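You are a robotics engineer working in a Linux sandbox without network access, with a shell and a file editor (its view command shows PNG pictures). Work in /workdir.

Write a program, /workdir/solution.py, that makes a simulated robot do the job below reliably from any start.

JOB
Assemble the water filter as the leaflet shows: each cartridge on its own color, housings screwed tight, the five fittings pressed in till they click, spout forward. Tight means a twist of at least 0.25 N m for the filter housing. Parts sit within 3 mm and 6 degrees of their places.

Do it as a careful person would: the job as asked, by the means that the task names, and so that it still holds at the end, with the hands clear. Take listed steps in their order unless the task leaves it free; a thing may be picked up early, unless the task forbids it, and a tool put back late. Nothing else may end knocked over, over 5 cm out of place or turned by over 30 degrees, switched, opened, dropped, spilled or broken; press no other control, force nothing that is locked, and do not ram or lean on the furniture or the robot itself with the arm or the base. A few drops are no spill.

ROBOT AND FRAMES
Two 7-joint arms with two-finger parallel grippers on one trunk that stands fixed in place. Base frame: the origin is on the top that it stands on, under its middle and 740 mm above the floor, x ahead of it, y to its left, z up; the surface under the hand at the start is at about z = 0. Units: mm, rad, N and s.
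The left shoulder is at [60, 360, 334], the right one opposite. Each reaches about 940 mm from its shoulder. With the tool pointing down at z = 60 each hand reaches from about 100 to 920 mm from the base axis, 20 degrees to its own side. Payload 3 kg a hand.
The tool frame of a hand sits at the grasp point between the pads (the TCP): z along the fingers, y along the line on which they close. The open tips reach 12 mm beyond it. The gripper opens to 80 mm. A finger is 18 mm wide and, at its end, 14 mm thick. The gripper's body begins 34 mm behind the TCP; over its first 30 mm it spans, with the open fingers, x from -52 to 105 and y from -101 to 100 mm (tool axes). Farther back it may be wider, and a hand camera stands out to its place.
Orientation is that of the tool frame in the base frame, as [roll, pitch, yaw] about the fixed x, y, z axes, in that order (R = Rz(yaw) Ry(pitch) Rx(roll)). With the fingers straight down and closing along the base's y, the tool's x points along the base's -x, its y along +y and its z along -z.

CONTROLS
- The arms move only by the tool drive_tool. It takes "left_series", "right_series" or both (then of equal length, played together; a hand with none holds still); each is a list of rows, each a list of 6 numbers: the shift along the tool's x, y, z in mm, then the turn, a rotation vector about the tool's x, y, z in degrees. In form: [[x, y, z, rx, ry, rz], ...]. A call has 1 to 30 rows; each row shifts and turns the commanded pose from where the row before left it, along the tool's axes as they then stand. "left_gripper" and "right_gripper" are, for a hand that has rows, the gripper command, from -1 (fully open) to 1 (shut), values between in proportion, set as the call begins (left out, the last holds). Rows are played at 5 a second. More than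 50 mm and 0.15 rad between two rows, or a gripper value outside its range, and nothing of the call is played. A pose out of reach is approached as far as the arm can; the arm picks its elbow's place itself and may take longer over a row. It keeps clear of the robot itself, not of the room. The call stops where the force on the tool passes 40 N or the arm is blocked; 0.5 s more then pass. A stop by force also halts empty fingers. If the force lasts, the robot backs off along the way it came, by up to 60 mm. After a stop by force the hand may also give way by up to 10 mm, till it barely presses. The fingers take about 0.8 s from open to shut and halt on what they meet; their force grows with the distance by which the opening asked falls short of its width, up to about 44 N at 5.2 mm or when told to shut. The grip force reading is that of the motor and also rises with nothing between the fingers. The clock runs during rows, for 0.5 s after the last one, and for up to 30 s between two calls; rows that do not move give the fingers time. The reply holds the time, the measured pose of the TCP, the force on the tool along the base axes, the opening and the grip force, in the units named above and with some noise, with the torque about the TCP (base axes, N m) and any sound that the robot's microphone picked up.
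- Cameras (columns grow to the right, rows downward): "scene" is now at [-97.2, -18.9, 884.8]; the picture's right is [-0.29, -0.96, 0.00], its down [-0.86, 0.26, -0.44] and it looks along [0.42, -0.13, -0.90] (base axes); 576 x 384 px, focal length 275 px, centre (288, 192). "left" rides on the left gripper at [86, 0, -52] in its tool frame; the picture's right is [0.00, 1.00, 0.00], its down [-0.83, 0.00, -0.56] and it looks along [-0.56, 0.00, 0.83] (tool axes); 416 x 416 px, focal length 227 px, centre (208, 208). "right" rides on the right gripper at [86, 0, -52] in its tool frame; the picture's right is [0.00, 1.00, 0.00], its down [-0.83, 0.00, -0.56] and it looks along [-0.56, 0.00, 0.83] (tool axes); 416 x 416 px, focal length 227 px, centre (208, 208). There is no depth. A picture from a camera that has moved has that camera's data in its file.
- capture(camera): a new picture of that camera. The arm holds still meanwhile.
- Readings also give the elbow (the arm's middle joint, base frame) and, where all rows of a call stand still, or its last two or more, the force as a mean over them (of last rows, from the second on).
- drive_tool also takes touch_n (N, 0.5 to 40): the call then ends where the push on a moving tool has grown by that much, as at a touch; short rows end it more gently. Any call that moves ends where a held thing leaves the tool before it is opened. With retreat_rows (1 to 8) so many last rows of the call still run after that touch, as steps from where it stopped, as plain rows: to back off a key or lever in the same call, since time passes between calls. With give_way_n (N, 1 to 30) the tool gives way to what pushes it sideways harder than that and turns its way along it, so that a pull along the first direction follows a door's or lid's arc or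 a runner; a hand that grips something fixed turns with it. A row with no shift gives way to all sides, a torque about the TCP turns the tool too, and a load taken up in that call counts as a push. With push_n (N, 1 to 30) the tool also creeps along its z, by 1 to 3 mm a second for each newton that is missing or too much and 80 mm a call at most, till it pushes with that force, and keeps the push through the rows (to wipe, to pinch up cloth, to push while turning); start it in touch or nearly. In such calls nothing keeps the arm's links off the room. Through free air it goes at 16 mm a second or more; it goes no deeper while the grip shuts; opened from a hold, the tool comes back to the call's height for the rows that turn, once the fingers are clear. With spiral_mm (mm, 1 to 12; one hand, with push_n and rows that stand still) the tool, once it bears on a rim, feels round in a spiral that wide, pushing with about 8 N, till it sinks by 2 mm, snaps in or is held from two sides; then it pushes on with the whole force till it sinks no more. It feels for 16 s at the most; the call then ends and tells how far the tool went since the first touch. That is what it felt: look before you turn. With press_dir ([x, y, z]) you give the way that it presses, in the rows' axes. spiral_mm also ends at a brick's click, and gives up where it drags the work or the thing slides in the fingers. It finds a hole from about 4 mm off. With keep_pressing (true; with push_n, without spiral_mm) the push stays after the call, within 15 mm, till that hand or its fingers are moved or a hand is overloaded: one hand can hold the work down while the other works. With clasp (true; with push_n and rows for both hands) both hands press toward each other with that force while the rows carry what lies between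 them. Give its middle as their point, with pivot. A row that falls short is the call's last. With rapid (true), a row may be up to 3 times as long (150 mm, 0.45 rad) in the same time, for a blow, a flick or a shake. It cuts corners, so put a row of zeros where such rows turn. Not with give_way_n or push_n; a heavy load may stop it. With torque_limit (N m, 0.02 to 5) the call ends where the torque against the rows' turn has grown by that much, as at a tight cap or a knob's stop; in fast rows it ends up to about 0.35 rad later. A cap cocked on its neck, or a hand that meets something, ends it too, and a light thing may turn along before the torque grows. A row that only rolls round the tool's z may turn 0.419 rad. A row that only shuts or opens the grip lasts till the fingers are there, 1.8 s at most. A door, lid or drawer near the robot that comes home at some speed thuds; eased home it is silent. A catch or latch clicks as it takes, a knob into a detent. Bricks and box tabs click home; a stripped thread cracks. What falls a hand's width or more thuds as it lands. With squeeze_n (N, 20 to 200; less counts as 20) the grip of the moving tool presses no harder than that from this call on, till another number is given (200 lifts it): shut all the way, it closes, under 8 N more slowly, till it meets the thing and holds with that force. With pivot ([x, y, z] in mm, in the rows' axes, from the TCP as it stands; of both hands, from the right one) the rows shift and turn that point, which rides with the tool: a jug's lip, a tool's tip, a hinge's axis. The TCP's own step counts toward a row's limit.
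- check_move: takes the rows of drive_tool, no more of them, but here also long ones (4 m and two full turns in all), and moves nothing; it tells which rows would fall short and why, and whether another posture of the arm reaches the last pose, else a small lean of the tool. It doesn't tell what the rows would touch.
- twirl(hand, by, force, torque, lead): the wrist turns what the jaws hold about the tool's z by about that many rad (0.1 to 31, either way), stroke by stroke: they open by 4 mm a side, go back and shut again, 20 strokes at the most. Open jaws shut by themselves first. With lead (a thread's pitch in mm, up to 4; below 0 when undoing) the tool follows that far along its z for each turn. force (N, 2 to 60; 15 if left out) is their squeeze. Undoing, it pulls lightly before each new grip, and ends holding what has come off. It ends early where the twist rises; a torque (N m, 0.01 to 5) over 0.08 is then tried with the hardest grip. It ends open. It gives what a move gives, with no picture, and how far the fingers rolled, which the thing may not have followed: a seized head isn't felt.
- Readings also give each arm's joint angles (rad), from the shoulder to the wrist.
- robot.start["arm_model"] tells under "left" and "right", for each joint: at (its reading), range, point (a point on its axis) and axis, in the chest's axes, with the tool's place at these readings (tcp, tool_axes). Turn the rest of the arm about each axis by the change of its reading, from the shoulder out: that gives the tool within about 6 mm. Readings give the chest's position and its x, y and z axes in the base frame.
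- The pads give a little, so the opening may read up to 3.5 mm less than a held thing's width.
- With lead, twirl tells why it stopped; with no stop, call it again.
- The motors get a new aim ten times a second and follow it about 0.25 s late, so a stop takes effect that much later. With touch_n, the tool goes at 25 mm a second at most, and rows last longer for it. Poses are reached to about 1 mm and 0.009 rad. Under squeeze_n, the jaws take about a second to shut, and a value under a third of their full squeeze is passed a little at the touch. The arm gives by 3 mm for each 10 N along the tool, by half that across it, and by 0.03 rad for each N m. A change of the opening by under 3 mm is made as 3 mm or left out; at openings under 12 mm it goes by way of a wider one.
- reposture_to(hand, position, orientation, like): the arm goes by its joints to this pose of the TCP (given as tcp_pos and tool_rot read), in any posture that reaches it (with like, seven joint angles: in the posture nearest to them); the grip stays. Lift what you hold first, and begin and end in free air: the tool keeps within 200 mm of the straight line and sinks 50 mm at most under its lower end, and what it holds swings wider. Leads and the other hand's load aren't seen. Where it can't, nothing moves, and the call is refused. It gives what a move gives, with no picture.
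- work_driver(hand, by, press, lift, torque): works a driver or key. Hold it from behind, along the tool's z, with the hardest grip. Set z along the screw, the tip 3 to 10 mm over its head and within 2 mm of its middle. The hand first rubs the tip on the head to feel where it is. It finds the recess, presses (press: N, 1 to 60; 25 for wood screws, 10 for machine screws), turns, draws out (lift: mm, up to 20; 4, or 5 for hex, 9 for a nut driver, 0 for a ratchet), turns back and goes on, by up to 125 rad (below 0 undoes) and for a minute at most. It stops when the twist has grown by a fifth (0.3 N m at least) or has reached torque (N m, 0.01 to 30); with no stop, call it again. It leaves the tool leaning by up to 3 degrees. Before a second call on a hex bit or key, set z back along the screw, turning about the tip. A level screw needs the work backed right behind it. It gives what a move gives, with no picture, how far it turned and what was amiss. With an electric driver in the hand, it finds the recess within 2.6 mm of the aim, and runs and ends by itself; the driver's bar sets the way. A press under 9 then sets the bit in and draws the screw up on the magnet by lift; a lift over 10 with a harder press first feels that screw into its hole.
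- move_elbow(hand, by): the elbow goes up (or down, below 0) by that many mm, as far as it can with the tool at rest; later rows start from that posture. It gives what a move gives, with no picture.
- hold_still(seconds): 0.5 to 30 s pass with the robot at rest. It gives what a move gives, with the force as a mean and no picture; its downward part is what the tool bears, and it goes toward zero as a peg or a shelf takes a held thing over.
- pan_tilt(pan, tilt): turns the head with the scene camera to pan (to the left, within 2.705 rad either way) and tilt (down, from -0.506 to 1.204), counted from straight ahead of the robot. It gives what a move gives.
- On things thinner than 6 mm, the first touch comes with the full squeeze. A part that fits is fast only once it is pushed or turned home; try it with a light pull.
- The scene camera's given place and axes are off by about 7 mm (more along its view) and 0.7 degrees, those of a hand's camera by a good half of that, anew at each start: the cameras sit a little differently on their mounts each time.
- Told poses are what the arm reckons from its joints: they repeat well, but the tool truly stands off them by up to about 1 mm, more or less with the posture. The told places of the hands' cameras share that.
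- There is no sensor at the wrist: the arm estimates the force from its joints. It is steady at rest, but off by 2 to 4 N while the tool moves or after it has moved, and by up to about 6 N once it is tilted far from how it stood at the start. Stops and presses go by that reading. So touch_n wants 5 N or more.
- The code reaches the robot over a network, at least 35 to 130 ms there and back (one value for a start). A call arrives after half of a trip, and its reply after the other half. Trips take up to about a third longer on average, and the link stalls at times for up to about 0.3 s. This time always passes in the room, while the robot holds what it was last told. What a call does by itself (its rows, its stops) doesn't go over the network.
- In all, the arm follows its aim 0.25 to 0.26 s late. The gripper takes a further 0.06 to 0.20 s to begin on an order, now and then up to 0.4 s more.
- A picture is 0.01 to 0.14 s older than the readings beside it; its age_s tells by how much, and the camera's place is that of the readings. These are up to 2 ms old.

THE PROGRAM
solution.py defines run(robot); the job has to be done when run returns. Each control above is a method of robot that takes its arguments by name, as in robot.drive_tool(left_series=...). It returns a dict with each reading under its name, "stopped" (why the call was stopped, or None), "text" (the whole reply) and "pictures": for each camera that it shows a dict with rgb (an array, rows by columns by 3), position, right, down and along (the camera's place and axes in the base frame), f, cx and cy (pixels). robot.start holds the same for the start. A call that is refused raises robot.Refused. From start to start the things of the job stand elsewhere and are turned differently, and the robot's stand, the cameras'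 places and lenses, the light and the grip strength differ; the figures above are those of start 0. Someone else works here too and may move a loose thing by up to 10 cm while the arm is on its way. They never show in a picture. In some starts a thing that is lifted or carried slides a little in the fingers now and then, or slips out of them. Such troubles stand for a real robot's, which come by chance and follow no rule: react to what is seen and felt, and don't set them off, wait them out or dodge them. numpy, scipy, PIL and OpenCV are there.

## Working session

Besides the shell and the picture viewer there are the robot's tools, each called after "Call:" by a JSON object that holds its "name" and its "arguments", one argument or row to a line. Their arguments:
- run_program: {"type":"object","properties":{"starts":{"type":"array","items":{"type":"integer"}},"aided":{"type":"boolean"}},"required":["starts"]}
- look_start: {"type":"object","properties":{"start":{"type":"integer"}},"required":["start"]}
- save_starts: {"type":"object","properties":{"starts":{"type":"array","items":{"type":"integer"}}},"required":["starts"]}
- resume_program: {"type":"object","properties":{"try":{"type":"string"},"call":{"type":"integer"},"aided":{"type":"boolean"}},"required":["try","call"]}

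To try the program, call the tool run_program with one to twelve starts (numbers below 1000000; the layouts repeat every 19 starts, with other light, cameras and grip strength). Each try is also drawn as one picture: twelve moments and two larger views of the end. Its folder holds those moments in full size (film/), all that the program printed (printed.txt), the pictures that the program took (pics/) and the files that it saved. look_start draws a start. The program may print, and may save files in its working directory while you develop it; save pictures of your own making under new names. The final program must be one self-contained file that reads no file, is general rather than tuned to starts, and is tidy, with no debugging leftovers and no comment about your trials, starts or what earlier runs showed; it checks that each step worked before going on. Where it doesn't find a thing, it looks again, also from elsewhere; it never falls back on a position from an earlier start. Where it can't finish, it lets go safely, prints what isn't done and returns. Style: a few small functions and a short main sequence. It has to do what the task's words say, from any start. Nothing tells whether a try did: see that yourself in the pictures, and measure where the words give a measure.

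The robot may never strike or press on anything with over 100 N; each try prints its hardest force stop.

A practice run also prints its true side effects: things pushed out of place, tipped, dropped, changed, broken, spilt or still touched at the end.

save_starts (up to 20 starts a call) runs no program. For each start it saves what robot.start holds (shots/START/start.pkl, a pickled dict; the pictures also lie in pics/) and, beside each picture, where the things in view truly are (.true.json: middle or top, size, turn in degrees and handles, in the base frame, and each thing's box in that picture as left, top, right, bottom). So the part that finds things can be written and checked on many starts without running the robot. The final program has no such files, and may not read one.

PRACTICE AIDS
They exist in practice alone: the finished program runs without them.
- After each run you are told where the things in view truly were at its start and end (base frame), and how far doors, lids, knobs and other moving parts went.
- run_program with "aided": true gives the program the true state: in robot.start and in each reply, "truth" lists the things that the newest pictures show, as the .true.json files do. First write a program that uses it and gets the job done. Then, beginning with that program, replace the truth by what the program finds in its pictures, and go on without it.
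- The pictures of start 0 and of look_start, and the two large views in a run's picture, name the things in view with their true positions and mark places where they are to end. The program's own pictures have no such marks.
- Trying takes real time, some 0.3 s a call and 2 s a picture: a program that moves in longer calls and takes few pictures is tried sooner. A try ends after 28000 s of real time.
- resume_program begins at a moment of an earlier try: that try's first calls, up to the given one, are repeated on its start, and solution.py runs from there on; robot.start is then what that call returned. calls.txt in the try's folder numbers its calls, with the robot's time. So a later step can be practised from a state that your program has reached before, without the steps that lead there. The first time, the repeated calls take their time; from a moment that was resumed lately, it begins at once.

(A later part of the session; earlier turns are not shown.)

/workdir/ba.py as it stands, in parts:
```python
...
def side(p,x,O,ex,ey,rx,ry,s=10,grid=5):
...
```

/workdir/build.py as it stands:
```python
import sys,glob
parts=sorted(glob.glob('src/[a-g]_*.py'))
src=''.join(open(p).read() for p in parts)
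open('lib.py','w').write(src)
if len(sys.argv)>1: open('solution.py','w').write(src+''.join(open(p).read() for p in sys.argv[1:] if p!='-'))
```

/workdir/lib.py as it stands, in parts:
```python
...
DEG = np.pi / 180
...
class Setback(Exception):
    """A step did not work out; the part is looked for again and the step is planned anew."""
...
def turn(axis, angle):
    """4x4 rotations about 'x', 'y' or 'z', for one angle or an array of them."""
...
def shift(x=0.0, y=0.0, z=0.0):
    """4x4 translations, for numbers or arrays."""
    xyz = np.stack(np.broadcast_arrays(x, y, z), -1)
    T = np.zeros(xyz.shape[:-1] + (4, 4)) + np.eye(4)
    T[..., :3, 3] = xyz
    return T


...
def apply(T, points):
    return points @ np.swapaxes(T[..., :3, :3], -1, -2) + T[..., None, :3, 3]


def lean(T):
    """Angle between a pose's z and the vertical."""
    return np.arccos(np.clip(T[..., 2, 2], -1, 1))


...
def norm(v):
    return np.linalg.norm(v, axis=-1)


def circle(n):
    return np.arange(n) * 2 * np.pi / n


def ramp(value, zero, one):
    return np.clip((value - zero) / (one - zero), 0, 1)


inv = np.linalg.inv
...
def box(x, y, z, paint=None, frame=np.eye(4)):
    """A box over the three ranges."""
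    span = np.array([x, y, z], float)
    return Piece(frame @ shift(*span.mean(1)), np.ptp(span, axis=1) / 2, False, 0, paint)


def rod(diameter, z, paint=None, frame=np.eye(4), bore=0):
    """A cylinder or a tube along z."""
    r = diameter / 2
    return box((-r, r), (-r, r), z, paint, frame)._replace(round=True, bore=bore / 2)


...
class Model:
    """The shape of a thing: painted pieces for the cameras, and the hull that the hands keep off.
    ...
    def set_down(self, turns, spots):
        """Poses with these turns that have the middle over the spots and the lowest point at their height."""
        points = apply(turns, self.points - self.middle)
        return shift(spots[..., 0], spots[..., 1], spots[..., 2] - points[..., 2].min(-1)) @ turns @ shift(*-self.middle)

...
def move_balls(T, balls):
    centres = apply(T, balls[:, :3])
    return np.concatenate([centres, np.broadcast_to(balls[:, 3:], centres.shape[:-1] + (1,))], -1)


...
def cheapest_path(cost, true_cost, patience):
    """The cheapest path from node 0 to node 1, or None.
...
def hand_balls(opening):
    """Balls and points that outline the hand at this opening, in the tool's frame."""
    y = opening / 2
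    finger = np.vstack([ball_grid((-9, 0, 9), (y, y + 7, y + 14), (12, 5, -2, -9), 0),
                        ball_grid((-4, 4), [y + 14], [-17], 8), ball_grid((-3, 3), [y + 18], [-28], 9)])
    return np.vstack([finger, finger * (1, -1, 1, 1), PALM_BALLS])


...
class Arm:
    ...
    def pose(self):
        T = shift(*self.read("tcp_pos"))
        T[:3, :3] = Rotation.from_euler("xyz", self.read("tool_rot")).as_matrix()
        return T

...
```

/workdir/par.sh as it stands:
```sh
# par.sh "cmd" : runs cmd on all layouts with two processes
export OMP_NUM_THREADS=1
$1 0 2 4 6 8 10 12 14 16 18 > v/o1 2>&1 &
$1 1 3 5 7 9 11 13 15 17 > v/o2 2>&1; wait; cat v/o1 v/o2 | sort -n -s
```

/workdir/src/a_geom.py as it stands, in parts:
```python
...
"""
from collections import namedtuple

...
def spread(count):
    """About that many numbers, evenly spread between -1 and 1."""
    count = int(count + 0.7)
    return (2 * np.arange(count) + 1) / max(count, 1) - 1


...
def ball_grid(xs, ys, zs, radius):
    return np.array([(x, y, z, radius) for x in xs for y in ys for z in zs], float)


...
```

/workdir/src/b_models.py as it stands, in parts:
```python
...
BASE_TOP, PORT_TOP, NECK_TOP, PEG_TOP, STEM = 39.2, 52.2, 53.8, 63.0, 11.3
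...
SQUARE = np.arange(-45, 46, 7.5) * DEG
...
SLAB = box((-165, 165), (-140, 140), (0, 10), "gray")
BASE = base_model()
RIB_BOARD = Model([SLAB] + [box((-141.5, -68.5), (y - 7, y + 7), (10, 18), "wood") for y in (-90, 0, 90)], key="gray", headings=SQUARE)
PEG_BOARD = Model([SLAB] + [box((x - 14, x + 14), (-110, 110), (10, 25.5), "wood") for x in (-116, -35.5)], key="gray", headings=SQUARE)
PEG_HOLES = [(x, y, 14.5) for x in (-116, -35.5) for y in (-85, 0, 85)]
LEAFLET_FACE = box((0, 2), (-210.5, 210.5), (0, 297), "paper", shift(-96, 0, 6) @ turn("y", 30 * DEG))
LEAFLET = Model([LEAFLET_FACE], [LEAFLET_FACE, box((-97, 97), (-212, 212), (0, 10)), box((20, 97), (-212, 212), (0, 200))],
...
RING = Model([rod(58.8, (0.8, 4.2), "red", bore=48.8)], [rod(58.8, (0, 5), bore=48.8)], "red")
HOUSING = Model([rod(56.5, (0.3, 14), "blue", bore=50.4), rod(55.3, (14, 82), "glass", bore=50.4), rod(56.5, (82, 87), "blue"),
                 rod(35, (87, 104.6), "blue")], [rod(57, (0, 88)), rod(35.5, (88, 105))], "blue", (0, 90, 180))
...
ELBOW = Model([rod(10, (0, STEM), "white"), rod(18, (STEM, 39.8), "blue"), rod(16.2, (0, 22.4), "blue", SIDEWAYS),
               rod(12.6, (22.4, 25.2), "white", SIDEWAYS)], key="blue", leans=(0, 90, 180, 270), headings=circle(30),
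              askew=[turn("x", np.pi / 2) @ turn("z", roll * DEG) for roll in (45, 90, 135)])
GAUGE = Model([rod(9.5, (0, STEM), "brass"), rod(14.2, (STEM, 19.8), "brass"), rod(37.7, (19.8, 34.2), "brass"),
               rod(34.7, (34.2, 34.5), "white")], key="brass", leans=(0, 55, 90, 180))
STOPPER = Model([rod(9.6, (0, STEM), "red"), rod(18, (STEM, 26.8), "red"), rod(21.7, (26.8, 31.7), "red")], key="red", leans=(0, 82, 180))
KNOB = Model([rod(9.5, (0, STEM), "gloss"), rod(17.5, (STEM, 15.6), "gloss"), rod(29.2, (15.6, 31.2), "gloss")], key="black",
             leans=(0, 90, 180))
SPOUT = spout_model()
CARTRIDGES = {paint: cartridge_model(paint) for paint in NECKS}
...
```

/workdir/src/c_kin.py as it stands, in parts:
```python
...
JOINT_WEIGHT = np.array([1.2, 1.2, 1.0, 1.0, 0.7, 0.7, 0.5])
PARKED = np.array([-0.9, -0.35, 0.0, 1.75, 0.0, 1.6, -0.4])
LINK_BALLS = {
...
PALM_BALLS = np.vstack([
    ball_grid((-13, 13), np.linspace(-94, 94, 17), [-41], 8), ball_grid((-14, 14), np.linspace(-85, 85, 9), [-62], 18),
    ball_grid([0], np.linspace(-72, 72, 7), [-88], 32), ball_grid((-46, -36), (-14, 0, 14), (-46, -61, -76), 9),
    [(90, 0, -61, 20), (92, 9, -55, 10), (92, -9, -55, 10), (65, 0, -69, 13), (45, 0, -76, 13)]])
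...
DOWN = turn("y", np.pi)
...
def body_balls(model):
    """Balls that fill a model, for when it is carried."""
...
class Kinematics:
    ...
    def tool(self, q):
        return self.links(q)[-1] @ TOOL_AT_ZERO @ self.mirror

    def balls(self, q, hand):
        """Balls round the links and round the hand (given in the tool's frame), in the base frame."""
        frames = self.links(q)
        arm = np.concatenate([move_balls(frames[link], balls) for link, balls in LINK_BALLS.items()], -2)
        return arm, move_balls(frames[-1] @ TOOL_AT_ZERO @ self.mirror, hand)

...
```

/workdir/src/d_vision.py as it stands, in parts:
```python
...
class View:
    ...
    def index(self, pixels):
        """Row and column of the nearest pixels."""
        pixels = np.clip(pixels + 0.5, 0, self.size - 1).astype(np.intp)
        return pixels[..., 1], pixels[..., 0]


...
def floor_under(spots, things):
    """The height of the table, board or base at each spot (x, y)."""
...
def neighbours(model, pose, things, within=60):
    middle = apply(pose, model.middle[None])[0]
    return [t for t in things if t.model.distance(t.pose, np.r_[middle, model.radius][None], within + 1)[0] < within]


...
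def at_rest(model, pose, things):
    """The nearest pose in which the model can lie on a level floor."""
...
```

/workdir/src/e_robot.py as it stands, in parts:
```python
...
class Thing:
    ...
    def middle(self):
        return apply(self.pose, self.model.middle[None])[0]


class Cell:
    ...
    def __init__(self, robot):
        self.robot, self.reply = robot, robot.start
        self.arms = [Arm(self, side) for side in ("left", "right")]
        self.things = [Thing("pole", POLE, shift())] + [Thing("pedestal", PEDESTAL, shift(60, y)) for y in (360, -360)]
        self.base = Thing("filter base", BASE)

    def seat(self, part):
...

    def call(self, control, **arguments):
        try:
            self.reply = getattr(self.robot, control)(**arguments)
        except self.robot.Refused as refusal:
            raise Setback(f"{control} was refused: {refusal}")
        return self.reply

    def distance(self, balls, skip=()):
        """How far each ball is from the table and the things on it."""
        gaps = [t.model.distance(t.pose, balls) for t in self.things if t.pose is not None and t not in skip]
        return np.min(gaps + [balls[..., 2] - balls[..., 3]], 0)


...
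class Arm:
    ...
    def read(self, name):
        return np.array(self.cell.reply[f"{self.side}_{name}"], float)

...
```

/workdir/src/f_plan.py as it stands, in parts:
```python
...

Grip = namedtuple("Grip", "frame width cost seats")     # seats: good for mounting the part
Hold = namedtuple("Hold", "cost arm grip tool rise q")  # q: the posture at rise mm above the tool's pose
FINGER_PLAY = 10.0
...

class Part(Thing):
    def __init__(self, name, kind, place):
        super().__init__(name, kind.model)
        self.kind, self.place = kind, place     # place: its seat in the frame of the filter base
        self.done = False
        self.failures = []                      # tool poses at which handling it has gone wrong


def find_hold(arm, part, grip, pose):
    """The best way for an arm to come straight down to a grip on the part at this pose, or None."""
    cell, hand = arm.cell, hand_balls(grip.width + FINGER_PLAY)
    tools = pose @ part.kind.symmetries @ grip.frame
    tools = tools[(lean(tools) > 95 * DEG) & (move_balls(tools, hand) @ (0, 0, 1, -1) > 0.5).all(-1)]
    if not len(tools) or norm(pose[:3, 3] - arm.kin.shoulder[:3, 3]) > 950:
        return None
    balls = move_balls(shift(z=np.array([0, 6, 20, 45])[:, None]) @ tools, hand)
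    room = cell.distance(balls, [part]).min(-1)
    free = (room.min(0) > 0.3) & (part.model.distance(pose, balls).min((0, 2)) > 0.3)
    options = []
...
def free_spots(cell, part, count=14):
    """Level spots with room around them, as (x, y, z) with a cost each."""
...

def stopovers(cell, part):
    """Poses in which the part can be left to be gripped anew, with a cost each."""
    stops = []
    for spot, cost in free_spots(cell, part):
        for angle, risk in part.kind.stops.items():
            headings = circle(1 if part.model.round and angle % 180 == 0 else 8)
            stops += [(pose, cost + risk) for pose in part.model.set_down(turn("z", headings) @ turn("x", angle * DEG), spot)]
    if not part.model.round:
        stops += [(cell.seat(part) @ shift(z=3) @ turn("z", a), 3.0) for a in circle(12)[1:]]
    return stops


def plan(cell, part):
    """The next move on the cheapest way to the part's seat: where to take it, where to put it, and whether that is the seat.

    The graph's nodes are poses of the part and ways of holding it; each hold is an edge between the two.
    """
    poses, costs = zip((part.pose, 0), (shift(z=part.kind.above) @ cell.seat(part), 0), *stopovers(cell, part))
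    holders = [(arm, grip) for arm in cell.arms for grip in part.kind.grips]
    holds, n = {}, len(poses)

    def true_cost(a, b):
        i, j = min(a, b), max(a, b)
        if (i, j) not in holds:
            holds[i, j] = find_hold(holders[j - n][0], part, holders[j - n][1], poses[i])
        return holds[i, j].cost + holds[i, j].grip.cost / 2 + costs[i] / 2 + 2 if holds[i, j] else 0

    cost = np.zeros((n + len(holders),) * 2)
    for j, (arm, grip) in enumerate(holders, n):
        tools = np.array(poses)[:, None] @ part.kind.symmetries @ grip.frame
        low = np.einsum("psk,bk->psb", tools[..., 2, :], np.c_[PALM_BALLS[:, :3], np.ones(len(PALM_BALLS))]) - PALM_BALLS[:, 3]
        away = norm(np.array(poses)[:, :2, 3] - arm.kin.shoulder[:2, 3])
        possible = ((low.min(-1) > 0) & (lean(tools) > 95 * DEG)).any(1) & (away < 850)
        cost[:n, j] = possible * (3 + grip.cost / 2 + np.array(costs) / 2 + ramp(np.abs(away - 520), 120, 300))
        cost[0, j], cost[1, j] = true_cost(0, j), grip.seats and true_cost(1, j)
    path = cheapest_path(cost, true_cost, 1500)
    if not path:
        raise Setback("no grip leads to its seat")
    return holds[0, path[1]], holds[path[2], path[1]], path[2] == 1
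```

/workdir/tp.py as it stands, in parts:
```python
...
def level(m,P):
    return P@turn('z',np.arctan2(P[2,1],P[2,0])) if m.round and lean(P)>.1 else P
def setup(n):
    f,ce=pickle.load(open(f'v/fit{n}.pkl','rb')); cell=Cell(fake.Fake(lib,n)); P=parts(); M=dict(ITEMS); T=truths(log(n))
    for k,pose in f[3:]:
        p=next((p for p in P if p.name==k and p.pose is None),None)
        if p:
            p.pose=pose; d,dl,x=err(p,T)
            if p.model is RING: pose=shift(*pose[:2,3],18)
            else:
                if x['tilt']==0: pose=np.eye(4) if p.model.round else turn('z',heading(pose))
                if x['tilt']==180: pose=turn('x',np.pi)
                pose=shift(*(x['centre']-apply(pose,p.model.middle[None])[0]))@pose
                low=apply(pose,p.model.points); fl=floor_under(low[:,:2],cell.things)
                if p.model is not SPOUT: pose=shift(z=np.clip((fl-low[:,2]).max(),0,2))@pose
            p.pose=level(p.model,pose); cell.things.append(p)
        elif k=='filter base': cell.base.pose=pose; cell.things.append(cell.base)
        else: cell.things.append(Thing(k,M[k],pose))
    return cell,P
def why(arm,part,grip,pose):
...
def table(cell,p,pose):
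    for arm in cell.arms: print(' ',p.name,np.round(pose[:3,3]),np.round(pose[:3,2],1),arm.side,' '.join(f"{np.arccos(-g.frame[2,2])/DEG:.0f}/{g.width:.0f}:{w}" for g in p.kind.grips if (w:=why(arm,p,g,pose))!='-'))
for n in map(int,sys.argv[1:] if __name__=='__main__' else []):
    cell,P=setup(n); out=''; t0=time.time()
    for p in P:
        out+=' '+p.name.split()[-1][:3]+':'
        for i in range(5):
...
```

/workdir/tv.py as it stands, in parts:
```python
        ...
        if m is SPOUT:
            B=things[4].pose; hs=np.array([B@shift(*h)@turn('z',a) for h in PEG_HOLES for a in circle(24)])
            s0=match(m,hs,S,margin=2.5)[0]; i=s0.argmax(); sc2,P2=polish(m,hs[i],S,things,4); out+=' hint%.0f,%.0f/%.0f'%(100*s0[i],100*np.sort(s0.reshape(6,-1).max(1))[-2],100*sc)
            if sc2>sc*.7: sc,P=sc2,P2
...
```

View /workdir/v/a.png

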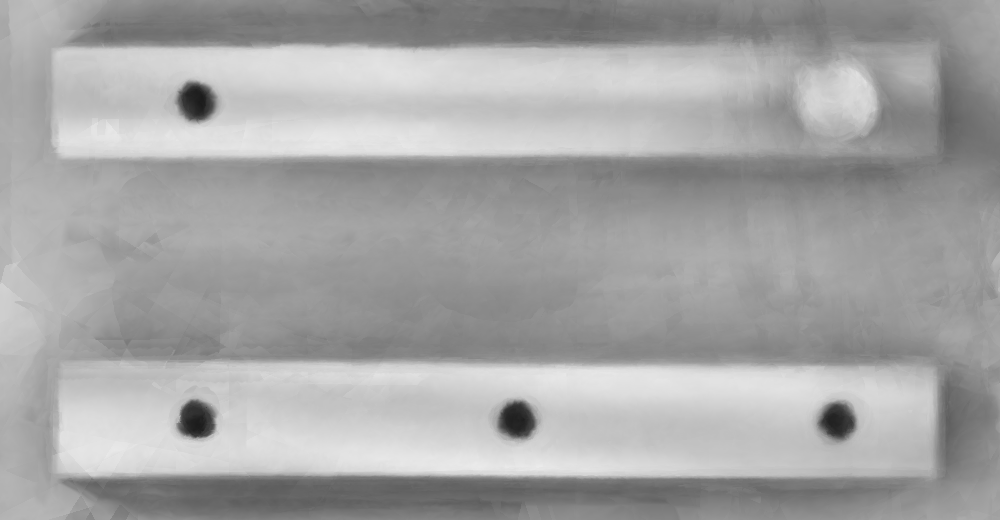

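```bash
cd /workdir && export OMP_NUM_THREADS=1 && python3 - <<'E'
p='/workdir/src/b_models.py'; s=open(p).read()
a=s.index("PEG_BOARD ="); b=s.index("LEAFLET_FACE =")
s=s[:a]+'''BAR_TOP, PEG_HOLES = 25.5, [(-35.2, -84), (-35.2, 76), (-115, -84), (-115, -4), (-115, 76)]
BARS = [box((x - 14, x + 14), (-110, 111), (10, BAR_TOP), "wood") for x in (-35.2, -115)]
PEG_BOARD = Model([SLAB] + BARS + [rod(10.6, (BAR_TOP, BAR_TOP + 0.2), "black", shift(*at)) for at in PEG_HOLES], [SLAB] + BARS,
                  "gray", headings=SQUARE)
'''+s[b:]
open(p,'w').write(s)
p='/workdir/src/c_kin.py'; s=open(p).read()
s=s.replace("PARKED = np.array([-0.9, -0.35, 0.0, 1.75, 0.0, 1.6, -0.4])","PARKED = np.array([0.45, -0.4, -1.3, 1.6, 0.0, 1.6, -0.4])")
open(p,'w').write(s)
p='/workdir/src/e_robot.py'; s=open(p).read()
s=s.replace('''        self.base = Thing("filter base", BASE)
''','''        self.base, self.peg_board = Thing("filter base", BASE), Thing("peg board", PEG_BOARD)
''')
s=s.replace('''    def call(self, control, **arguments):''','''    def peg_holes(self):
        return [self.peg_board.pose @ shift(*at, BAR_TOP - STEM) for at in PEG_HOLES]

    def call(self, control, **arguments):''')
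open(p,'w').write(s)

p='/workdir/src/f_plan.py'; s=open(p).read()
a=s.index("Grip = namedtuple"); b=s.index("class Part(")
s=s[:a]+'''Grip = namedtuple("Grip", "frame width play cost upright")   # upright: fit for putting the part onto a peg or into a hole
Hold = namedtuple("Hold", "cost arm grip tool rise q")       # q: the posture at rise mm above the tool's pose
Stop = namedtuple("Stop", "pose cost fixture")               # fixture: the thing that takes the part, if it is not set down
TIP_ROOM, LAST_RESORT = 2.0, 2.0


def tip_reach(tilt):
    """How far the finger tips reach below the TCP when the hand leans about its closing line."""
    return 12 * abs(np.cos(tilt)) + 9 * abs(np.sin(tilt))


def side_grips(width, height, tilts, cost=0.0, upright=True, lying=np.inf, top=np.inf, frame=np.eye(4), play=10):
    """Grips across a part at a height, with the hand leaning from the part's axis by the tilts, to either side.

    lying is the height of the axis when the part lies, top the part's length: with them the grips are
    moved so that the tips clear the table when the part lies or stands on its head.
    """
    grips = []
    for tilt in sorted({sign * t * DEG for t in tilts for sign in (1, -1)}):
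        aside = max(tip_reach(np.pi / 2 - tilt) + TIP_ROOM - lying, 0) * (abs(tilt) > 35 * DEG)
        z = min(height, top - tip_reach(tilt) - TIP_ROOM) if abs(tilt) > 115 * DEG else height
        grips.append(Grip(frame @ shift(np.sign(tilt) * aside, 0, z) @ turn("y", tilt) @ DOWN, width, play,
                          cost + 0.5 * min(abs(tilt), 1.5), upright and abs(tilt) < 80 * DEG))
    return grips


def end_grips(model, lying, rolls=(0,)):
    """Grips from end to end of a lying fitting."""
    return [Grip(shift(z=model.middle[2]) @ turn("z", roll) @ shift(max(tip_reach(tilt) + TIP_ROOM + 1 - lying, 0)) @ turn("z", tilt)
                 @ turn("x", flip) @ turn("y", -np.pi / 2), model.high[2], 10, LAST_RESORT, False)
            for roll in rolls for flip in (np.pi / 2, -np.pi / 2) for tilt in np.radians((-40, -20, 0, 20, 40))]


def fitting_grips(model, lying, head, neck):
    """The grips of a round fitting; head and neck are each a width and a height."""
    return (side_grips(*head, ANY_TILT, lying=lying, top=model.high[2])
            + side_grips(*neck, (60, 75, 90, 110, 130), LAST_RESORT, False, lying) + end_grips(model, lying))


class Kind:
    """How a kind of part is handled.

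    stops are the leans at which it may be set down, each with its risk; above is how high over its seat
    the hand takes it before it is screwed on or let go.
    """

    def __init__(self, model, grips, stops, above=0.0, reversible=False):
        self.model, self.stops, self.above, self.balls = model, stops, above, body_balls(model)
        self.grips = grips + [grip._replace(play=5, cost=grip.cost + LAST_RESORT) for grip in grips]
        self.symmetries = turn("z", circle(24 if model.round else 1))
        if reversible:
            self.symmetries = np.vstack([self.symmetries, shift(z=model.high[2]) @ turn("x", np.pi) @ self.symmetries])


ANY_TILT = (0, 10, 20, 32, 45, 60, 75, 90, 110, 135)
RING_KIND = Kind(RING, [grip for tilt in (0, 20, 35) for side in (1, -1) for grip in
                        side_grips(5, tip_reach(tilt * DEG) + 1.5, [tilt], tilt / 30, frame=shift(y=26.9 * side), play=7)], {0: 0}, 14)
HOUSING_KIND = Kind(HOUSING, side_grips(35, 103, [0]) + side_grips(35, 105, (25, 45, 55), 1.0, False) + side_grips(35, 101, (75, 90), 1.0, False)
                    + side_grips(56, 79, (45, 55), 0, False) + side_grips(56, 70, (70, 90), 0, False, 11)
                    + side_grips(56, 25, (110,), 0, False, 11) + side_grips(56, 9, [130], 0, False), {0: 0, 90: 1}, 6)
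CARTRIDGE_KINDS = {paint: Kind(model, side_grips(37.3, 63, (0, 15, 30)) + side_grips(37.3, 63, (45, 60, 75, 90), upright=False),
                               {0: 0, 90: 1}, reversible=True) for paint, model in CARTRIDGES.items()}
GAUGE_KIND = Kind(GAUGE, fitting_grips(GAUGE, 19, (37.7, 30), (37.7, 20)), {55: 0, 90: 1, 180: 0})
KNOB_KIND = Kind(KNOB, fitting_grips(KNOB, 14.6, (29.2, 26), (29.2, 15)), {90: 0, 180: 0})
STOPPER_KIND = Kind(STOPPER, fitting_grips(STOPPER, 9, (21.7, 28), (18, 14)), {82: 0, 180: 0})
ELBOW_KIND = Kind(ELBOW, [grip for a in (np.pi / 2, -np.pi / 2)
                          for grip in side_grips(34.2, 30.5, ANY_TILT, lying=9, top=39.8, frame=shift(8.1) @ turn("z", a))]
                  + [grip for a in (0, np.pi) for grip in side_grips(18, 30.5, (45, 60, 90), LAST_RESORT, lying=9, frame=turn("z", a))]
                  + [grip for a in circle(12) for grip in side_grips(18, 11, (65, 90, 115), LAST_RESORT, False, 9, frame=turn("z", a))]
                  + end_grips(ELBOW, 9, circle(12)), {90: 0, 270: 0, 180: 1})
SPOUT_KIND = Kind(SPOUT, [grip for a in (0, np.pi) for grip in side_grips(8.6, 94, (0, 15, 30), frame=turn("z", a))]
                  + [grip for a in circle(4) for grip in side_grips(19.4, 28, (60, 75, 90, 110), 1.0, lying=9.7, frame=turn("z", a))],
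                  {90: 3, 270: 3})


'''+s[b:]
s=s.replace("grip.width + FINGER_PLAY","grip.width + grip.play")
a=s.index("def stopovers(")
s=s[:a]+'''def stopovers(cell, part):
    """Where the part can be left to be gripped anew: on free spots, and a fitting also in the peg board's holes."""
    stops = []
    for spot, cost in free_spots(cell, part):
        for angle, risk in part.kind.stops.items():
            turns = turn("z", circle(1 if part.model.round and angle % 180 == 0 else 8)) @ turn("x", angle * DEG)
            stops += [Stop(pose, cost + risk, None) for pose in part.model.set_down(turns, spot)]
    for hole in cell.peg_holes() if part.model.hull[0].half[0] < 6 else []:
        if cell.distance(move_balls(hole, part.kind.balls[:1] * (0, 0, 0, 1) + (0, 0, 25, 0)), [part, cell.peg_board]) > 15:
            stops += [Stop(hole @ turn("z", a), 1.5, cell.peg_board) for a in circle(1 if part.model.round else 12)]
    return stops


def plan(cell, part, clear_of=None):
    """The next move on the cheapest way to the part's seat, as the holds at its two ends and the stop that it leads to.

    With clear_of, any stop well away from that thing is the goal. The graph's nodes are stops and ways of
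    holding the part; each hold is an edge between the two.
    """
    seat = Stop(shift(z=part.kind.above) @ cell.seat(part), 0, cell.base)
    stops = [Stop(part.pose, 0, None), seat] + stopovers(cell, part)
    poses, n, holds = np.array([stop.pose for stop in stops]), len(stops), {}
    holders = [(arm, grip) for arm in cell.arms for grip in part.kind.grips]

    def true_cost(a, b):
        i, j = min(a, b), max(a, b)
        if j < n:
            return cost[a, b]
        if (i, j) not in holds:
            holds[i, j] = find_hold(holders[j - n][0], part, holders[j - n][1], poses[i])
        return 2 + holds[i, j].cost + (holds[i, j].grip.cost + stops[i].cost) / 2 if holds[i, j] else 0

    cost = np.zeros((n + len(holders),) * 2)
    for j, (arm, grip) in enumerate(holders, n):
        if grip.cost < LAST_RESORT or true_cost(0, j):
            up = poses[:, None, None, 2] @ part.kind.symmetries @ grip.frame
            palm = (up[..., :3] @ PALM_BALLS[:, :3].T + up[..., 3:] - PALM_BALLS[:, 3]).min(-1)
            away = norm(poses[:, :2, 3] - arm.kin.shoulder[:2, 3])
            possible = ((palm > 0) & (up[..., 2] < -0.1)).any((1, 2)) & (away < 850) & [grip.upright or not s.fixture for s in stops]
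            cost[:n, j] = possible * (3 + (grip.cost + np.array([s.cost for s in stops])) / 2 + ramp(np.abs(away - 520), 120, 300))
            cost[0, j], cost[1, j] = true_cost(0, j), cost[1, j] and not clear_of and true_cost(1, j)
    if clear_of:
        cost[1, 2:n] = 8 * ramp(norm(poses[2:, :3, 3] - clear_of.middle()), 220, 100) + 0.1
    path = cheapest_path(cost, true_cost, 800)
    if not path:
        raise Setback("no grip leads to its seat")
    return holds[0, path[1]], holds[path[2], path[1]], stops[path[2]]


def blocker(cell, part):
    """A loose part without which there would be a plan for this one, or None."""
    for other in sorted(neighbours(part.model, part.pose, cell.things, 130), key=lambda t: -t.model.radius):
        if isinstance(other, Part) and other is not part and not other.done:
            cell.things.remove(other)
            try:
                plan(cell, part)
                return other
            except Setback:
                continue
            finally:
                cell.things.append(other)
    return None
'''
open(p,'w').write(s)
s=open('tp.py').read()
s=s.replace("grip.width + FINGER_PLAY","grip.width + grip.play").replace("if (w:=why","if g.play>5 and (w:=why")
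s=s.replace("        else: cell.things.append(Thing","        elif 'peg' in k: cell.peg_board.pose=pose; cell.things.append(cell.peg_board)\n        else: cell.things.append(Thing")
s=s.replace("            p.pose=level(p.model,pose);","            if p.model is SPOUT: pose=cell.peg_holes()[0]\n            p.pose=level(p.model,pose);")
a=s.index("    for p in P:\n        out+=")
s=s[:a]+'''    def go(p,clear=None):
        global out
        t=time.time(); a,b,stop=plan(cell,p,clear); G=a.grip.frame; last=stop.fixture is cell.base
        out+=f"{a.arm.side[0]}{np.arccos(-G[2,2])/DEG:.0f}"+('!' if a.grip.cost>=2 else '')+(f"({a.cost:.0f},{b.cost:.0f})" if max(a.cost,b.cost)>2.5 else '')+('' if last else '>H>' if stop.fixture else f'>{lean(b.tool@inv(G))/DEG:.0f}>')+('' if time.time()-t<5 else f'[{time.time()-t:.0f}s]')
        p.pose=level(p.model,b.tool@inv(G)); p.done=last
    for group in (P[:3],P[3:6],P[6:9],P[9:13],P[13:]):
        for rnd in range(3):
            for p in group:
                if p.done: continue
                out+=' '+p.name.split()[-1][:3]+':'
                try:
                    for i in range(5):
                        if not p.done: go(p)
                except Setback:
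                    out+='X'
                    if rnd and (o:=blocker(cell,p)):
                        out+='{'+o.name.split()[-1][:3]
                        try: go(o,p)
                        except Setback: out+='X'
                        out+='}'
        for p in group:
            if not p.done: out+=' FAIL'
            p.pose=cell.seat(p); p.done=True
    print(n,'%.0fs'%(time.time()-t0),out,flush=True)
'''
open('tp.py','w').write(s)
s=open('tv.py').read()
s=s.replace("shift(*h)@","shift(*h,14.2)@").replace("reshape(6,-1)","reshape(5,-1)")
open('tv.py','w').write(s)
E
python3 build.py; bash par.sh "timeout 550 python3 tp.py"
```

```text
0 84s  rin:r20 rin:r20(0,3) rin:l0(1,3) car:r15 car:l0 car:l30 hou:r70>0>r0 hou:r110>90>r70>0>l0 hou:r45>0>l0 elb:X gau:r10 sto:r90!(4,1)>82>r45(0,4) kno:r60>H>l10 elb:X{spoX} elb:X{spoX} FAIL spo:r60>H>l15
1 56s  rin:l35(0,3) rin:l20 rin:r20 car:l30 car:r0 car:l30 hou:r75>0>r0 hou:r55>0>r0 hou:r45>0>r0 elb:l90>90>[5s]l60>H>r10 gau:r32 sto:r130!>82>r45 kno:r32 spo:l15
2 56s  rin:l35(1,3) rin:l20 rin:r20 car:r30 car:r0 car:l30 hou:l75>0>r0 hou:r45>0>r0 hou:r70>0>r0 elb:r90!>90>l60>H>r20 gau:r10 sto:l90!>82>r60 kno:r45 spo:l15
3 46s  rin:r20 rin:l20 rin:l20 car:l30 car:r0 car:l30 hou:l110>90>r70>0>r0 hou:r70>0>r0 hou:r70>0>r0 elb:X gau:r32 sto:l60(0,3) kno:l60 elb:X elb:X FAIL spo:l15
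4 55s  rin:r0(0,3) rin:r0(0,3) rin:r20 car:r15 car:r0 car:l60>0>l30 hou:r45>0>r0 hou:l75>0>l0 hou:r45>0>r0 elb:l90>90>l60>H>l20 gau:X sto:r45(3,1) kno:l32 gau:X gau:X FAIL spo:l0
5 52s  rin:r20 rin:r35(0,3) rin:l0(1,3) car:l30 car:r0 car:l30 hou:l110>90>l55>0>r0 hou:r75>0>r0 hou:r70>0>r0 elb:X gau:r60 sto:l90>82>r45 kno:r32 elb:X elb:X FAIL spo:l15
6 64s  rin:r0(0,3) rin:r20 rin:l0(1,3) car:r30 car:r15 car:l45>0>l15 hou:l90>90>l45>0>r0 hou:l110>90>l70>0>r0 hou:l55>0>r0 elb:l90!>90>l60>H>r20 gau:X sto:r75(4,3) kno:l60 gau:X gau:X FAIL spo:l15
7 54s  rin:r0(0,3) rin:l20 rin:l0(1,3) car:l30 car:r0 car:l30 hou:l110>90>r70>0>r0 hou:r55>0>r0 hou:r110>90>r55>0>r0 elb:l90>90>l60>H>r10 gau:r60 sto:X kno:r20 sto:X sto:X FAIL spo:l15
8 56s  rin:l20(1,3) rin:r35(0,3) rin:r0(0,3) car:l30 car:r0 car:l15 hou:r55>0>r0 hou:r70>0>r0 hou:r70>0>r0 elb:l60>H>r10 gau:r60[5s] sto:r90!>82>r45 kno:r20 spo:l15
9 45s  rin:r20 rin:l20 rin:l0(1,3) car:l30 car:r0 car:l30 hou:X hou:r45>0>r0 hou:r45>0>r0 hou:X hou:X FAIL elb:l60>H>r20 gau:r32 sto:l90!>82>r60 kno:r32 spo:l15
10 61s  rin:r20 rin:l20 rin:l20 car:l30 car:r0 car:l30 hou:r75>0>r0 hou:r45>0>r0 hou:r110>90>r70>0>r0 elb:l110>90>[7s]l60>H>r20 gau:r20 sto:X kno:r45 sto:X sto:X FAIL spo:l15
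11 76s  rin:r0(0,3) rin:r0(0,3) rin:r20 car:r0 car:l0 car:r30 hou:l0 hou:r55>0>r0 hou:l55>0>l0 elb:l110>90>[10s]r60>H>[15s]l10>H>r45! gau:l32[5s] sto:r45(3,2) kno:r20 spo:r60
12 55s  rin:r20 rin:l20 rin:l0(1,3) car:l30 car:l90>90>l30 car:l15 hou:r90>90>r55>0>r0 hou:r110>90>r45>0>r0 hou:r55>0>r0 elb:X gau:r45[5s] sto:l90!>82>r60 kno:r32 elb:X elb:X FAIL spo:l15
13 57s  rin:r0(0,3) rin:r0(0,3) rin:r20 car:l30 car:r0 car:l15 hou:l70>0>r0 hou:l70>0>l0 hou:r45>0>r0 elb:l90>90>l60>H>l20 gau:r10 sto:l110!>82>l45 kno:l32 spo:l0
14 66s  rin:r0(0,3) rin:r0(0,3) rin:l0(1,3) car:r0 car:r0 car:l30 hou:l110>90>r45>0>r0 hou:l75>0>l0 hou:r45>0>r0 elb:l65!>90>[9s]r45>H>[6s]l20 gau:l20 sto:r45 kno:X kno:X kno:X FAIL spo:l0
15 89s  rin:r0(0,3) rin:r20 rin:l0(1,3) car:r0 car:l0 car:l0 hou:r70>0>r0 hou:l110>90>r55>0>r0 hou:r70>0>l0 elb:X gau:l10 sto:X kno:l20 elb:X sto:X{spoX} elb:X sto:X{spoX} FAIL FAIL spo:r15
17 67s  rin:r0(0,3) rin:r20 rin:l20[5s] car:l0 car:l0 car:r30 hou:r45>0>l0 hou:r70>0>l0 hou:r75>0>l0 elb:r90!>90>r60>H>l20 gau:r75>55>l60 sto:r90!(3,0)>82>l60 kno:X kno:X kno:X FAIL spo:r15(1,3)
```

```bash
cd /workdir && export OMP_NUM_THREADS=1 && cat > tw.py <<'E'
from tp import *
from collections import Counter
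for a in sys.argv[1:]:
    n,k=a.split(':'); cell,P=setup(int(n)); i=[j for j,p in enumerate(P) if k in p.name]; p=P[i[0]]
    for o in P[:13]:
        if o is not p and (o in P[:6] or k!='hous'): o.pose=cell.seat(o); o.done=True
    print(a,np.round(p.middle()),'axis',p.pose[:3,2].round(2),'x',p.pose[:3,0].round(2),'board',cell.peg_board.pose[:2,3].round(),'low %.1f'%apply(p.pose,p.model.points)[:,2].min())
    for arm in cell.arms:
        R={}
        for g in p.kind.grips:
            w=why(arm,p,g,p.pose)
            if w!='-': R.setdefault(w.rstrip('-0123456789.'),[]).append(f"{np.arccos(-g.frame[2,2])/DEG:.0f}/{g.width:.0f}:"+w.lstrip('abcdefghijklmnopqrstuvwxyzOK'))
        print('  ',arm.side,' | '.join(k+' '+' '.join(sorted(set(v),key=lambda s:-float(s.split(':')[1] or 0))[:5]) for k,v in R.items()))
E
python3 tw.py 0:elb 3:elb 4:gau 5:elb 6:gau 7:sto 9:hous 10:sto 12:elb 14:kno 15:elb 15:sto 17:kno
```

```text
0:elb [ 227. -452.   19.] axis [-1.    0.02 -0.  ] x [ 0.02  1.   -0.  ] board [ 305. -454.] low 10.0
   left spout 60/34:-0 90/40:-9 90/40:-10 90/40:-11 90/40:-13 | pedestal 45/34:-4 60/34:-5 90/40:-9 | board 90/40:-6 90/40:-7 90/40:-8
   right spout 60/34:-0 90/40:-9 90/40:-10 90/40:-11 90/40:-13 | pedestal 45/34:-4 60/34:-5 90/40:-9 | board 90/40:-6 90/40:-7 90/40:-8
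3:elb [181. -72.  15.] axis [0.15 0.99 0.05] x [ 0.74 -0.15  0.65] board [ 355. -156.] low 0.0
   left pole 90/40:-1 90/40:-13 90/40:-14 90/40:-19 90/40:-20 | OK 90/40:1.9 90/40:1.8 90/40:0.7 90/40:0.6 90/40:0.5 | board 90/40:-2 90/40:-3 | link 90/40:5
   right pole 90/40:-1 90/40:-13 90/40:-14 90/40:-19 90/40:-20 | OK 90/40:2.5 90/40:2.4 90/40:1.6 90/40:1.5 90/40:1.4 | board 90/40:-2 90/40:-3 | link 90/40:5
4:gau [ 158. -167.   18.] axis [ 0. -0. -1.] x [ 0. -1.  0.] board [ 355. -256.] low 0.8
   left link 135/38:8 130/38:-5
   right OK 135/38:6.2 | rise 130/38:
5:elb [ 177. -126.   13.] axis [-0.92  0.28 -0.27] x [ 0.31  0.95 -0.07] board [ 352. -154.] low -0.4
   left board 110/34:0 110/34:-1 135/34:-2 115/18:-2 65/18:-3
   right board 110/34:0 110/34:-1 135/34:-2 115/18:-2 65/18:-3
6:gau [ 221. -320.   19.] axis [-0.02 -1.    0.  ] x [0. 0. 1.] board [ 356. -156.] low 0.2
   left pedestal 110/38:-5 90/34:-8 90/38:-8 90/38:-11 75/38:-12 | spout 135/38:-17 | link 110/38:7 | rise 110/38: | board 90/34:-3 90/34:-4 130/38:-10
   right pedestal 110/38:-5 90/34:-8 90/38:-8 90/38:-11 75/38:-12 | spout 135/38:-17 | rise 110/38: | link 110/38:7 | board 90/34:-3 90/34:-4 130/38:-10
7:sto [ 165. -147.   16.] axis [ 0. -0. -1.] x [ 0. -1.  0.] board [ 355. -155.] low 0.2
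   left link 135/22:8 130/18:2
   right rise 130/18: 135/22:
9:hous [416.  99.  29.] axis [-0.01  1.    0.  ] x [-0. -0.  1.] board [ 356. -154.] low 0.5
   left cartridge 90/35:-6 90/56:-11 55/35:-14 45/35:-16 90/35:-20 | base 130/56:-3 130/56:-6
   right cartridge 90/35:-6 90/56:-11 55/35:-14 45/35:-16 90/35:-20 | base 130/56:-3 130/56:-6
10:sto [ 157. -234.   10.] axis [ 0.49 -0.86  0.14] x [-0.07  0.12  0.99] board [ 356. -156.] low -0.0
   left pedestal 130/18:-1 110/18:-3 110/22:-3 90/18:-4 90/22:-12
   right pedestal 130/18:-1 110/18:-3 110/22:-3 90/18:-4 90/22:-12
12:elb [177. -51.  16.] axis [ 0.24  0.97 -0.06] x [ 0.69 -0.13  0.71] board [ 356. -156.] low 0.0
   left pole 90/40:-10 90/40:-12 90/40:-20 90/40:-26 90/40:-35 | board 90/40:-0 90/40:0 90/40:-2 90/40:-3 90/40:-5 | OK 90/40:3.7 90/40:3.5 90/40:2.4 90/40:0.8 90/40:0.7
   right pole 90/40:-10 90/40:-12 90/40:-20 90/40:-26 90/40:-35 | board 90/40:-0 90/40:0 90/40:-2 90/40:-3 90/40:-5 | OK 90/40:4.0 90/40:3.8 90/40:3.7 90/40:1.5
14:kno [ 580. -324.   16.] axis [ 0. -0. -1.] x [ 0. -1.  0.] board [ 351. -242.] low 0.4
   left OK 130/29:1.1 135/29:0.2
   right OK 130/29:0.0 135/29:0.0
15:elb [ 287. -566.   13.] axis [-0.74  0.68 -0.02] x [0.63 0.7  0.33] board [ 355. -406.] low 0.5
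   left board 90/40:-2 90/40:-3 90/40:-4 90/40:-5 | spout 90/40:-12 90/40:-20 90/40:-24 90/40:-27
   right board 90/40:-2 90/40:-3 90/40:-4 90/40:-5 | spout 90/40:-12 90/40:-20 90/40:-24 90/40:-27
15:sto [ 265. -434.   21.] axis [-0.01  0.99  0.14] x [ 0.   -0.14  0.99] board [ 355. -406.] low 11.5
   left spout 75/22:-6 90/32:-9 110/22:-11 90/18:-11 135/22:-19 | board 90/32:0 90/32:-0 90/32:-1 90/32:-3 60/22:-4 | ik 90/32:
   right spout 75/22:-6 90/32:-9 110/22:-11 90/18:-11 135/22:-19 | board 90/32:0 90/32:-0 90/32:-1 90/32:-3 60/22:-4 | link 90/32:-2
17:kno [ 372. -660.   16.] axis [ 0. -0. -1.] x [ 0. -1.  0.] board [ 356. -455.] low 0.4
   left ik 135/29: 130/29:
   right OK 130/29:0.0 135/29:0.0
```

```bash
cd /workdir && export OMP_NUM_THREADS=1 && python3 - <<'E'
p='/workdir/src/f_plan.py'; s=open(p).read()
s=s.replace("ANY_TILT = (0, 10, 20, 32, 45, 60, 75, 90, 110, 135)","ANY_TILT = (0, 10, 20, 32, 45, 60, 75, 90, 110, 135, 149)")
s=s.replace("{55: 0, 90: 1, 180: 0}","{55: 0, 90: 1, 103: 2}").replace("{90: 0, 180: 0}","{90: 0, 104: 1}").replace("{82: 0, 180: 0}","{82: 0, 104: 1}")
s=s.replace("{90: 0, 270: 0, 180: 1}","{90: 0, 270: 0, 104: 1, 256: 1}")
s=s.replace('''def fitting_grips(''','''def pinches(part, floor):
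    """Grips from any side on a small part as it lies, good enough to get it out of a tight spot."""
    body = apply(part.pose, np.vstack([move_balls(p.frame, ball_grid([0], [0], p.half[2] * spread(5), 0))[:, :3] for p in part.model.hull]))
    grips = []
    for yaw in circle(24):
        across = shift(*np.median(body, 0)[:2]) @ turn("z", yaw)
        points = apply(inv(across) @ part.pose, part.model.points)
        low, high = points[:, 1].min(), points[:, 1].max()
        for tilt, raised in itertools.product(np.radians((-30, 0, 30)), (0, 4, 9)):
            tool = across @ shift(0, (low + high) / 2, floor + tip_reach(tilt) + TIP_ROOM + raised) @ turn("y", tilt) @ DOWN
            grips.append(Grip(inv(part.pose) @ tool, high - low, 6, 2 * LAST_RESORT + raised / 2 + (high - low) / 10, False))
    return grips


def fitting_grips(''')
a=s.index("def stopovers(");b=s.index("def blocker(")
s=s[:a]+'''def stopovers(cell, part, turns):
    """Where the part can be left to be gripped anew: on free spots in these turns, and a fitting also in the peg board."""
    stops = [Stop(pose, cost + risk, None) for spot, cost in free_spots(cell, part) for rest, risk in turns for pose in
             part.model.set_down(turn("z", circle(1 if part.model.round and rest[2, 2] > 0.99 else 8)) @ rest, spot)]
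    for hole in cell.peg_holes() if part.model.hull[0].half[0] < 6 else []:
        if cell.distance(move_balls(hole, ball_grid([0], [0], [25], 5)), [part, cell.peg_board]) > 15:
            stops += [Stop(hole @ turn("z", a), 1.5, cell.peg_board) for a in circle(1 if part.model.round else 12)]
    return stops


def first_move(cell, part, stops, grips, exits=None):
    """The first move on the cheapest way from stops[0] to stops[1]: the holds at its two ends, and the stop that it leads to.

    The graph's nodes are the stops and the ways of holding the part; each hold is an edge between the two.
    With exits, the way may end at any of the further stops, at those costs.
    """
    poses, n, holds = np.array([stop.pose for stop in stops]), len(stops), {}
    holders = [(arm, grip) for arm in cell.arms for grip in grips]
    risks, fixtures = np.array([stop.cost for stop in stops]), np.array([stop.fixture is not None for stop in stops])

    def true_cost(a, b):
        i, j = min(a, b), max(a, b)
        if j < n:
            return exits[j - 2]
        if (i, j) not in holds:
            holds[i, j] = find_hold(holders[j - n][0], part, holders[j - n][1], poses[i])
        return 2 + holds[i, j].cost + (holds[i, j].grip.cost + risks[i]) / 2 if holds[i, j] else 0

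    cost = np.zeros((n + len(holders),) * 2)
    for j, (arm, grip) in enumerate(holders, n):
        if grip.cost < LAST_RESORT or true_cost(0, j):
            up = poses[:, None, None, 2] @ part.kind.symmetries @ grip.frame
            hand = hand_balls(grip.width + grip.play)
            above = (up[..., :3] @ hand[:, :3].T + up[..., 3:] - hand[:, 3]).min(-1)[..., 0] - floor_under(poses[:, :2, 3], cell.things)[:, None]
            away = norm(poses[:, :2, 3] - arm.kin.shoulder[:2, 3])
            possible = ((above > -9 * fixtures[:, None] ** 2 * 9) & (up[..., 0, 2] < -0.1)).any(1) & (away < 850) & (grip.upright | ~fixtures)
            cost[:n, j] = possible * (3 + (grip.cost + risks) / 2 + ramp(np.abs(away - 520), 120, 300))
            cost[0, j], cost[1, j] = true_cost(0, j), exits is None and cost[1, j] and true_cost(1, j)
    if exits is not None:
        cost[1, 2:n] = exits
    path = cheapest_path(cost, true_cost, 800)
    if not path:
        raise Setback("no way of gripping it was found")
    return holds[0, path[1]], holds[path[2], path[1]], stops[path[2]]


def plan(cell, part):
    """The next move that takes the part toward its seat."""
    ends = [Stop(part.pose, 0, None), Stop(shift(z=part.kind.above) @ cell.seat(part), 0, cell.base)]
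    turns = [(turn("x", angle * DEG), risk) for angle, risk in part.kind.stops.items()]
    return first_move(cell, part, ends + stopovers(cell, part, turns), part.kind.grips)


def plan_aside(cell, part, clear_of):
    """A move that takes the part, as it lies, to a free place away from a thing."""
    stops = stopovers(cell, part, [(shift(*-part.pose[:3, 3]) @ part.pose, 20 * (part.model is SPOUT))])
    exits = [0.1 + 8 * ramp(clear_of.model.distance(clear_of.pose, np.r_[stop.pose[:3, 3], 0][None], 200)[0], 160, 60) for stop in stops]
    floor = apply(part.pose, part.model.points)[:, 2].min()
    grips = part.kind.grips + (pinches(part, floor) if part.model.radius < 30 else [])
    return first_move(cell, part, [Stop(part.pose, 0, None)] * 2 + stops, grips, exits)


'''+s[b:]
s=s.replace("""            above = (up[..., :3] @ hand[:, :3].T + up[..., 3:] - hand[:, 3]).min(-1)[..., 0] - floor_under(poses[:, :2, 3], cell.things)[:, None]
            away = norm(poses[:, :2, 3] - arm.kin.shoulder[:2, 3])
            possible = ((above > -9 * fixtures[:, None] ** 2 * 9) & (up[..., 0, 2] < -0.1)).any(1) & (away < 850) & (grip.upright | ~fixtures)
""","""            lowest = (up[..., :3] @ hand[:, :3].T + up[..., 3:] - hand[:, 3]).min(-1)
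            away = norm(poses[:, :2, 3] - arm.kin.shoulder[:2, 3])
            possible = ((lowest > floors[:, None]) & (up[..., 2] < -0.1)).any(1) & (away < 850) & (grip.upright | ~fixtures)
""").replace("up = poses[:, None, None, 2] @ part.kind.symmetries @ grip.frame",'up = np.einsum("pi,sij->psj", poses[:, 2], part.kind.symmetries @ grip.frame)')
s=s.replace('''
    def true_cost(a, b):''','''    floors = floor_under(poses[:, :2, 3], cell.things) * ~fixtures

    def true_cost(a, b):''')
open(p,'w').write(s)
p='/workdir/src/a_geom.py'; s=open(p).read()
s=s.replace("from collections import namedtuple","import itertools\nfrom collections import namedtuple")
open(p,'w').write(s)
s=open('tp.py').read()
s=s.replace("a,b,stop=plan(cell,p,clear)","a,b,stop=plan_aside(cell,p,clear) if clear else plan(cell,p)")
s=s.replace("p.pose=level(p.model,b.tool@inv(G)); p.done=last","p.pose=b.tool@inv(G); p.pose=level(p.model,p.pose if stop.fixture else at_rest(p.model,p.pose,cell.things)); p.done=last")
s=s.replace("if rnd and (o:=blocker(cell,p)):","if (o:=blocker(cell,p) or p):").replace("(P[:3],P[3:6],P[6:9],P[9:13],P[13:]):\n","(P[:3],P[3:6],P[6:9],P[9:13],P[13:]):\n        if group[0] in P[:6]+P[6:9]*(n!=9):\n            for p in group: p.pose=cell.seat(p); p.done=True\n")
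open('tp.py','w').write(s)
E
python3 build.py; (timeout 570 python3 tp.py 0 3 4 5 6 7 16 >v/o1 2>&1 & timeout 570 python3 tp.py 10 12 14 15 17 18 > v/o2 2>&1; wait; cat v/o1 v/o2)
```

```text
0 34s  elb:X{spor60>H>} gau:r10 sto:r90!(4,1)>82>r45(0,4) kno:r60>H>l10 elb:X{spor30>H>} elb:X{spor30>H>} FAIL spo:r60>H>l0
3 21s  elb:X{elbl114!>87>} gau:r32 sto:l60(0,3) kno:l60 elb:r110>90>l60>H>r20 spo:l15
4 23s  elb:l90>90>l60>H>l20 gau:r149(4,0)>103>r60 sto:r45(3,1) kno:l32 spo:l0
5 30s  elb:X{elbl106!>106>} gau:r60 sto:l90>82>r60 kno:r32 elb:r75>90>[9s]l60>H>r20 spo:l15
6 35s  elb:l90!>90>l60>H>r20 gau:X{gaul82!>90>} sto:r75(4,3) kno:l60 gau:l110>55>r45 spo:l15
7 136s  elb:l90>90>l60>H>r10 gau:r60 sto:X{stol180!>180>[64s]} kno:r20 sto:X{stol149>180>[24s]} sto:X{stol149>180>[22s]} FAIL spo:l15
16 23s  elb:r90!>90>r60>H>l20 gau:l20 sto:r75>82>l60 kno:r10(1,3) spo:r15(1,3)
10 33s  elb:l110>90>[8s]l60>H>r20 gau:r20 sto:X{stol83!>82>} kno:r45 sto:r110>82>r60 spo:l15
12 26s  elb:X{elbl90!>93>} gau:r45 sto:l90!>82>r60 kno:r32 elb:l60>H>r20 spo:l15
14 29s  elb:l65!>90>[9s]r45>H>[6s]l20 gau:l20 sto:r45 kno:r135>104>l45 spo:l0
15 56s  elb:X{elbr111!>91>} gau:l10 sto:X{spor60>H>} kno:X{spor60>H>} elb:l75>90>[12s]r60>H>[7s]r10 sto:X{spor30>H>} kno:l0(3,3) sto:X{spol0>H>} FAIL spo:l0
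17 32s  elb:r90!>90>r60>H>l20 gau:r75>55>l60 sto:r90!(3,1)>82>l60 kno:r149>104>r110>90>r45(0,6) spo:r15(1,3)
18 23s  elb:l90!>90>l60>H>l20 gau:l20 sto:r130!>82>l45 kno:l32 spo:l0
```

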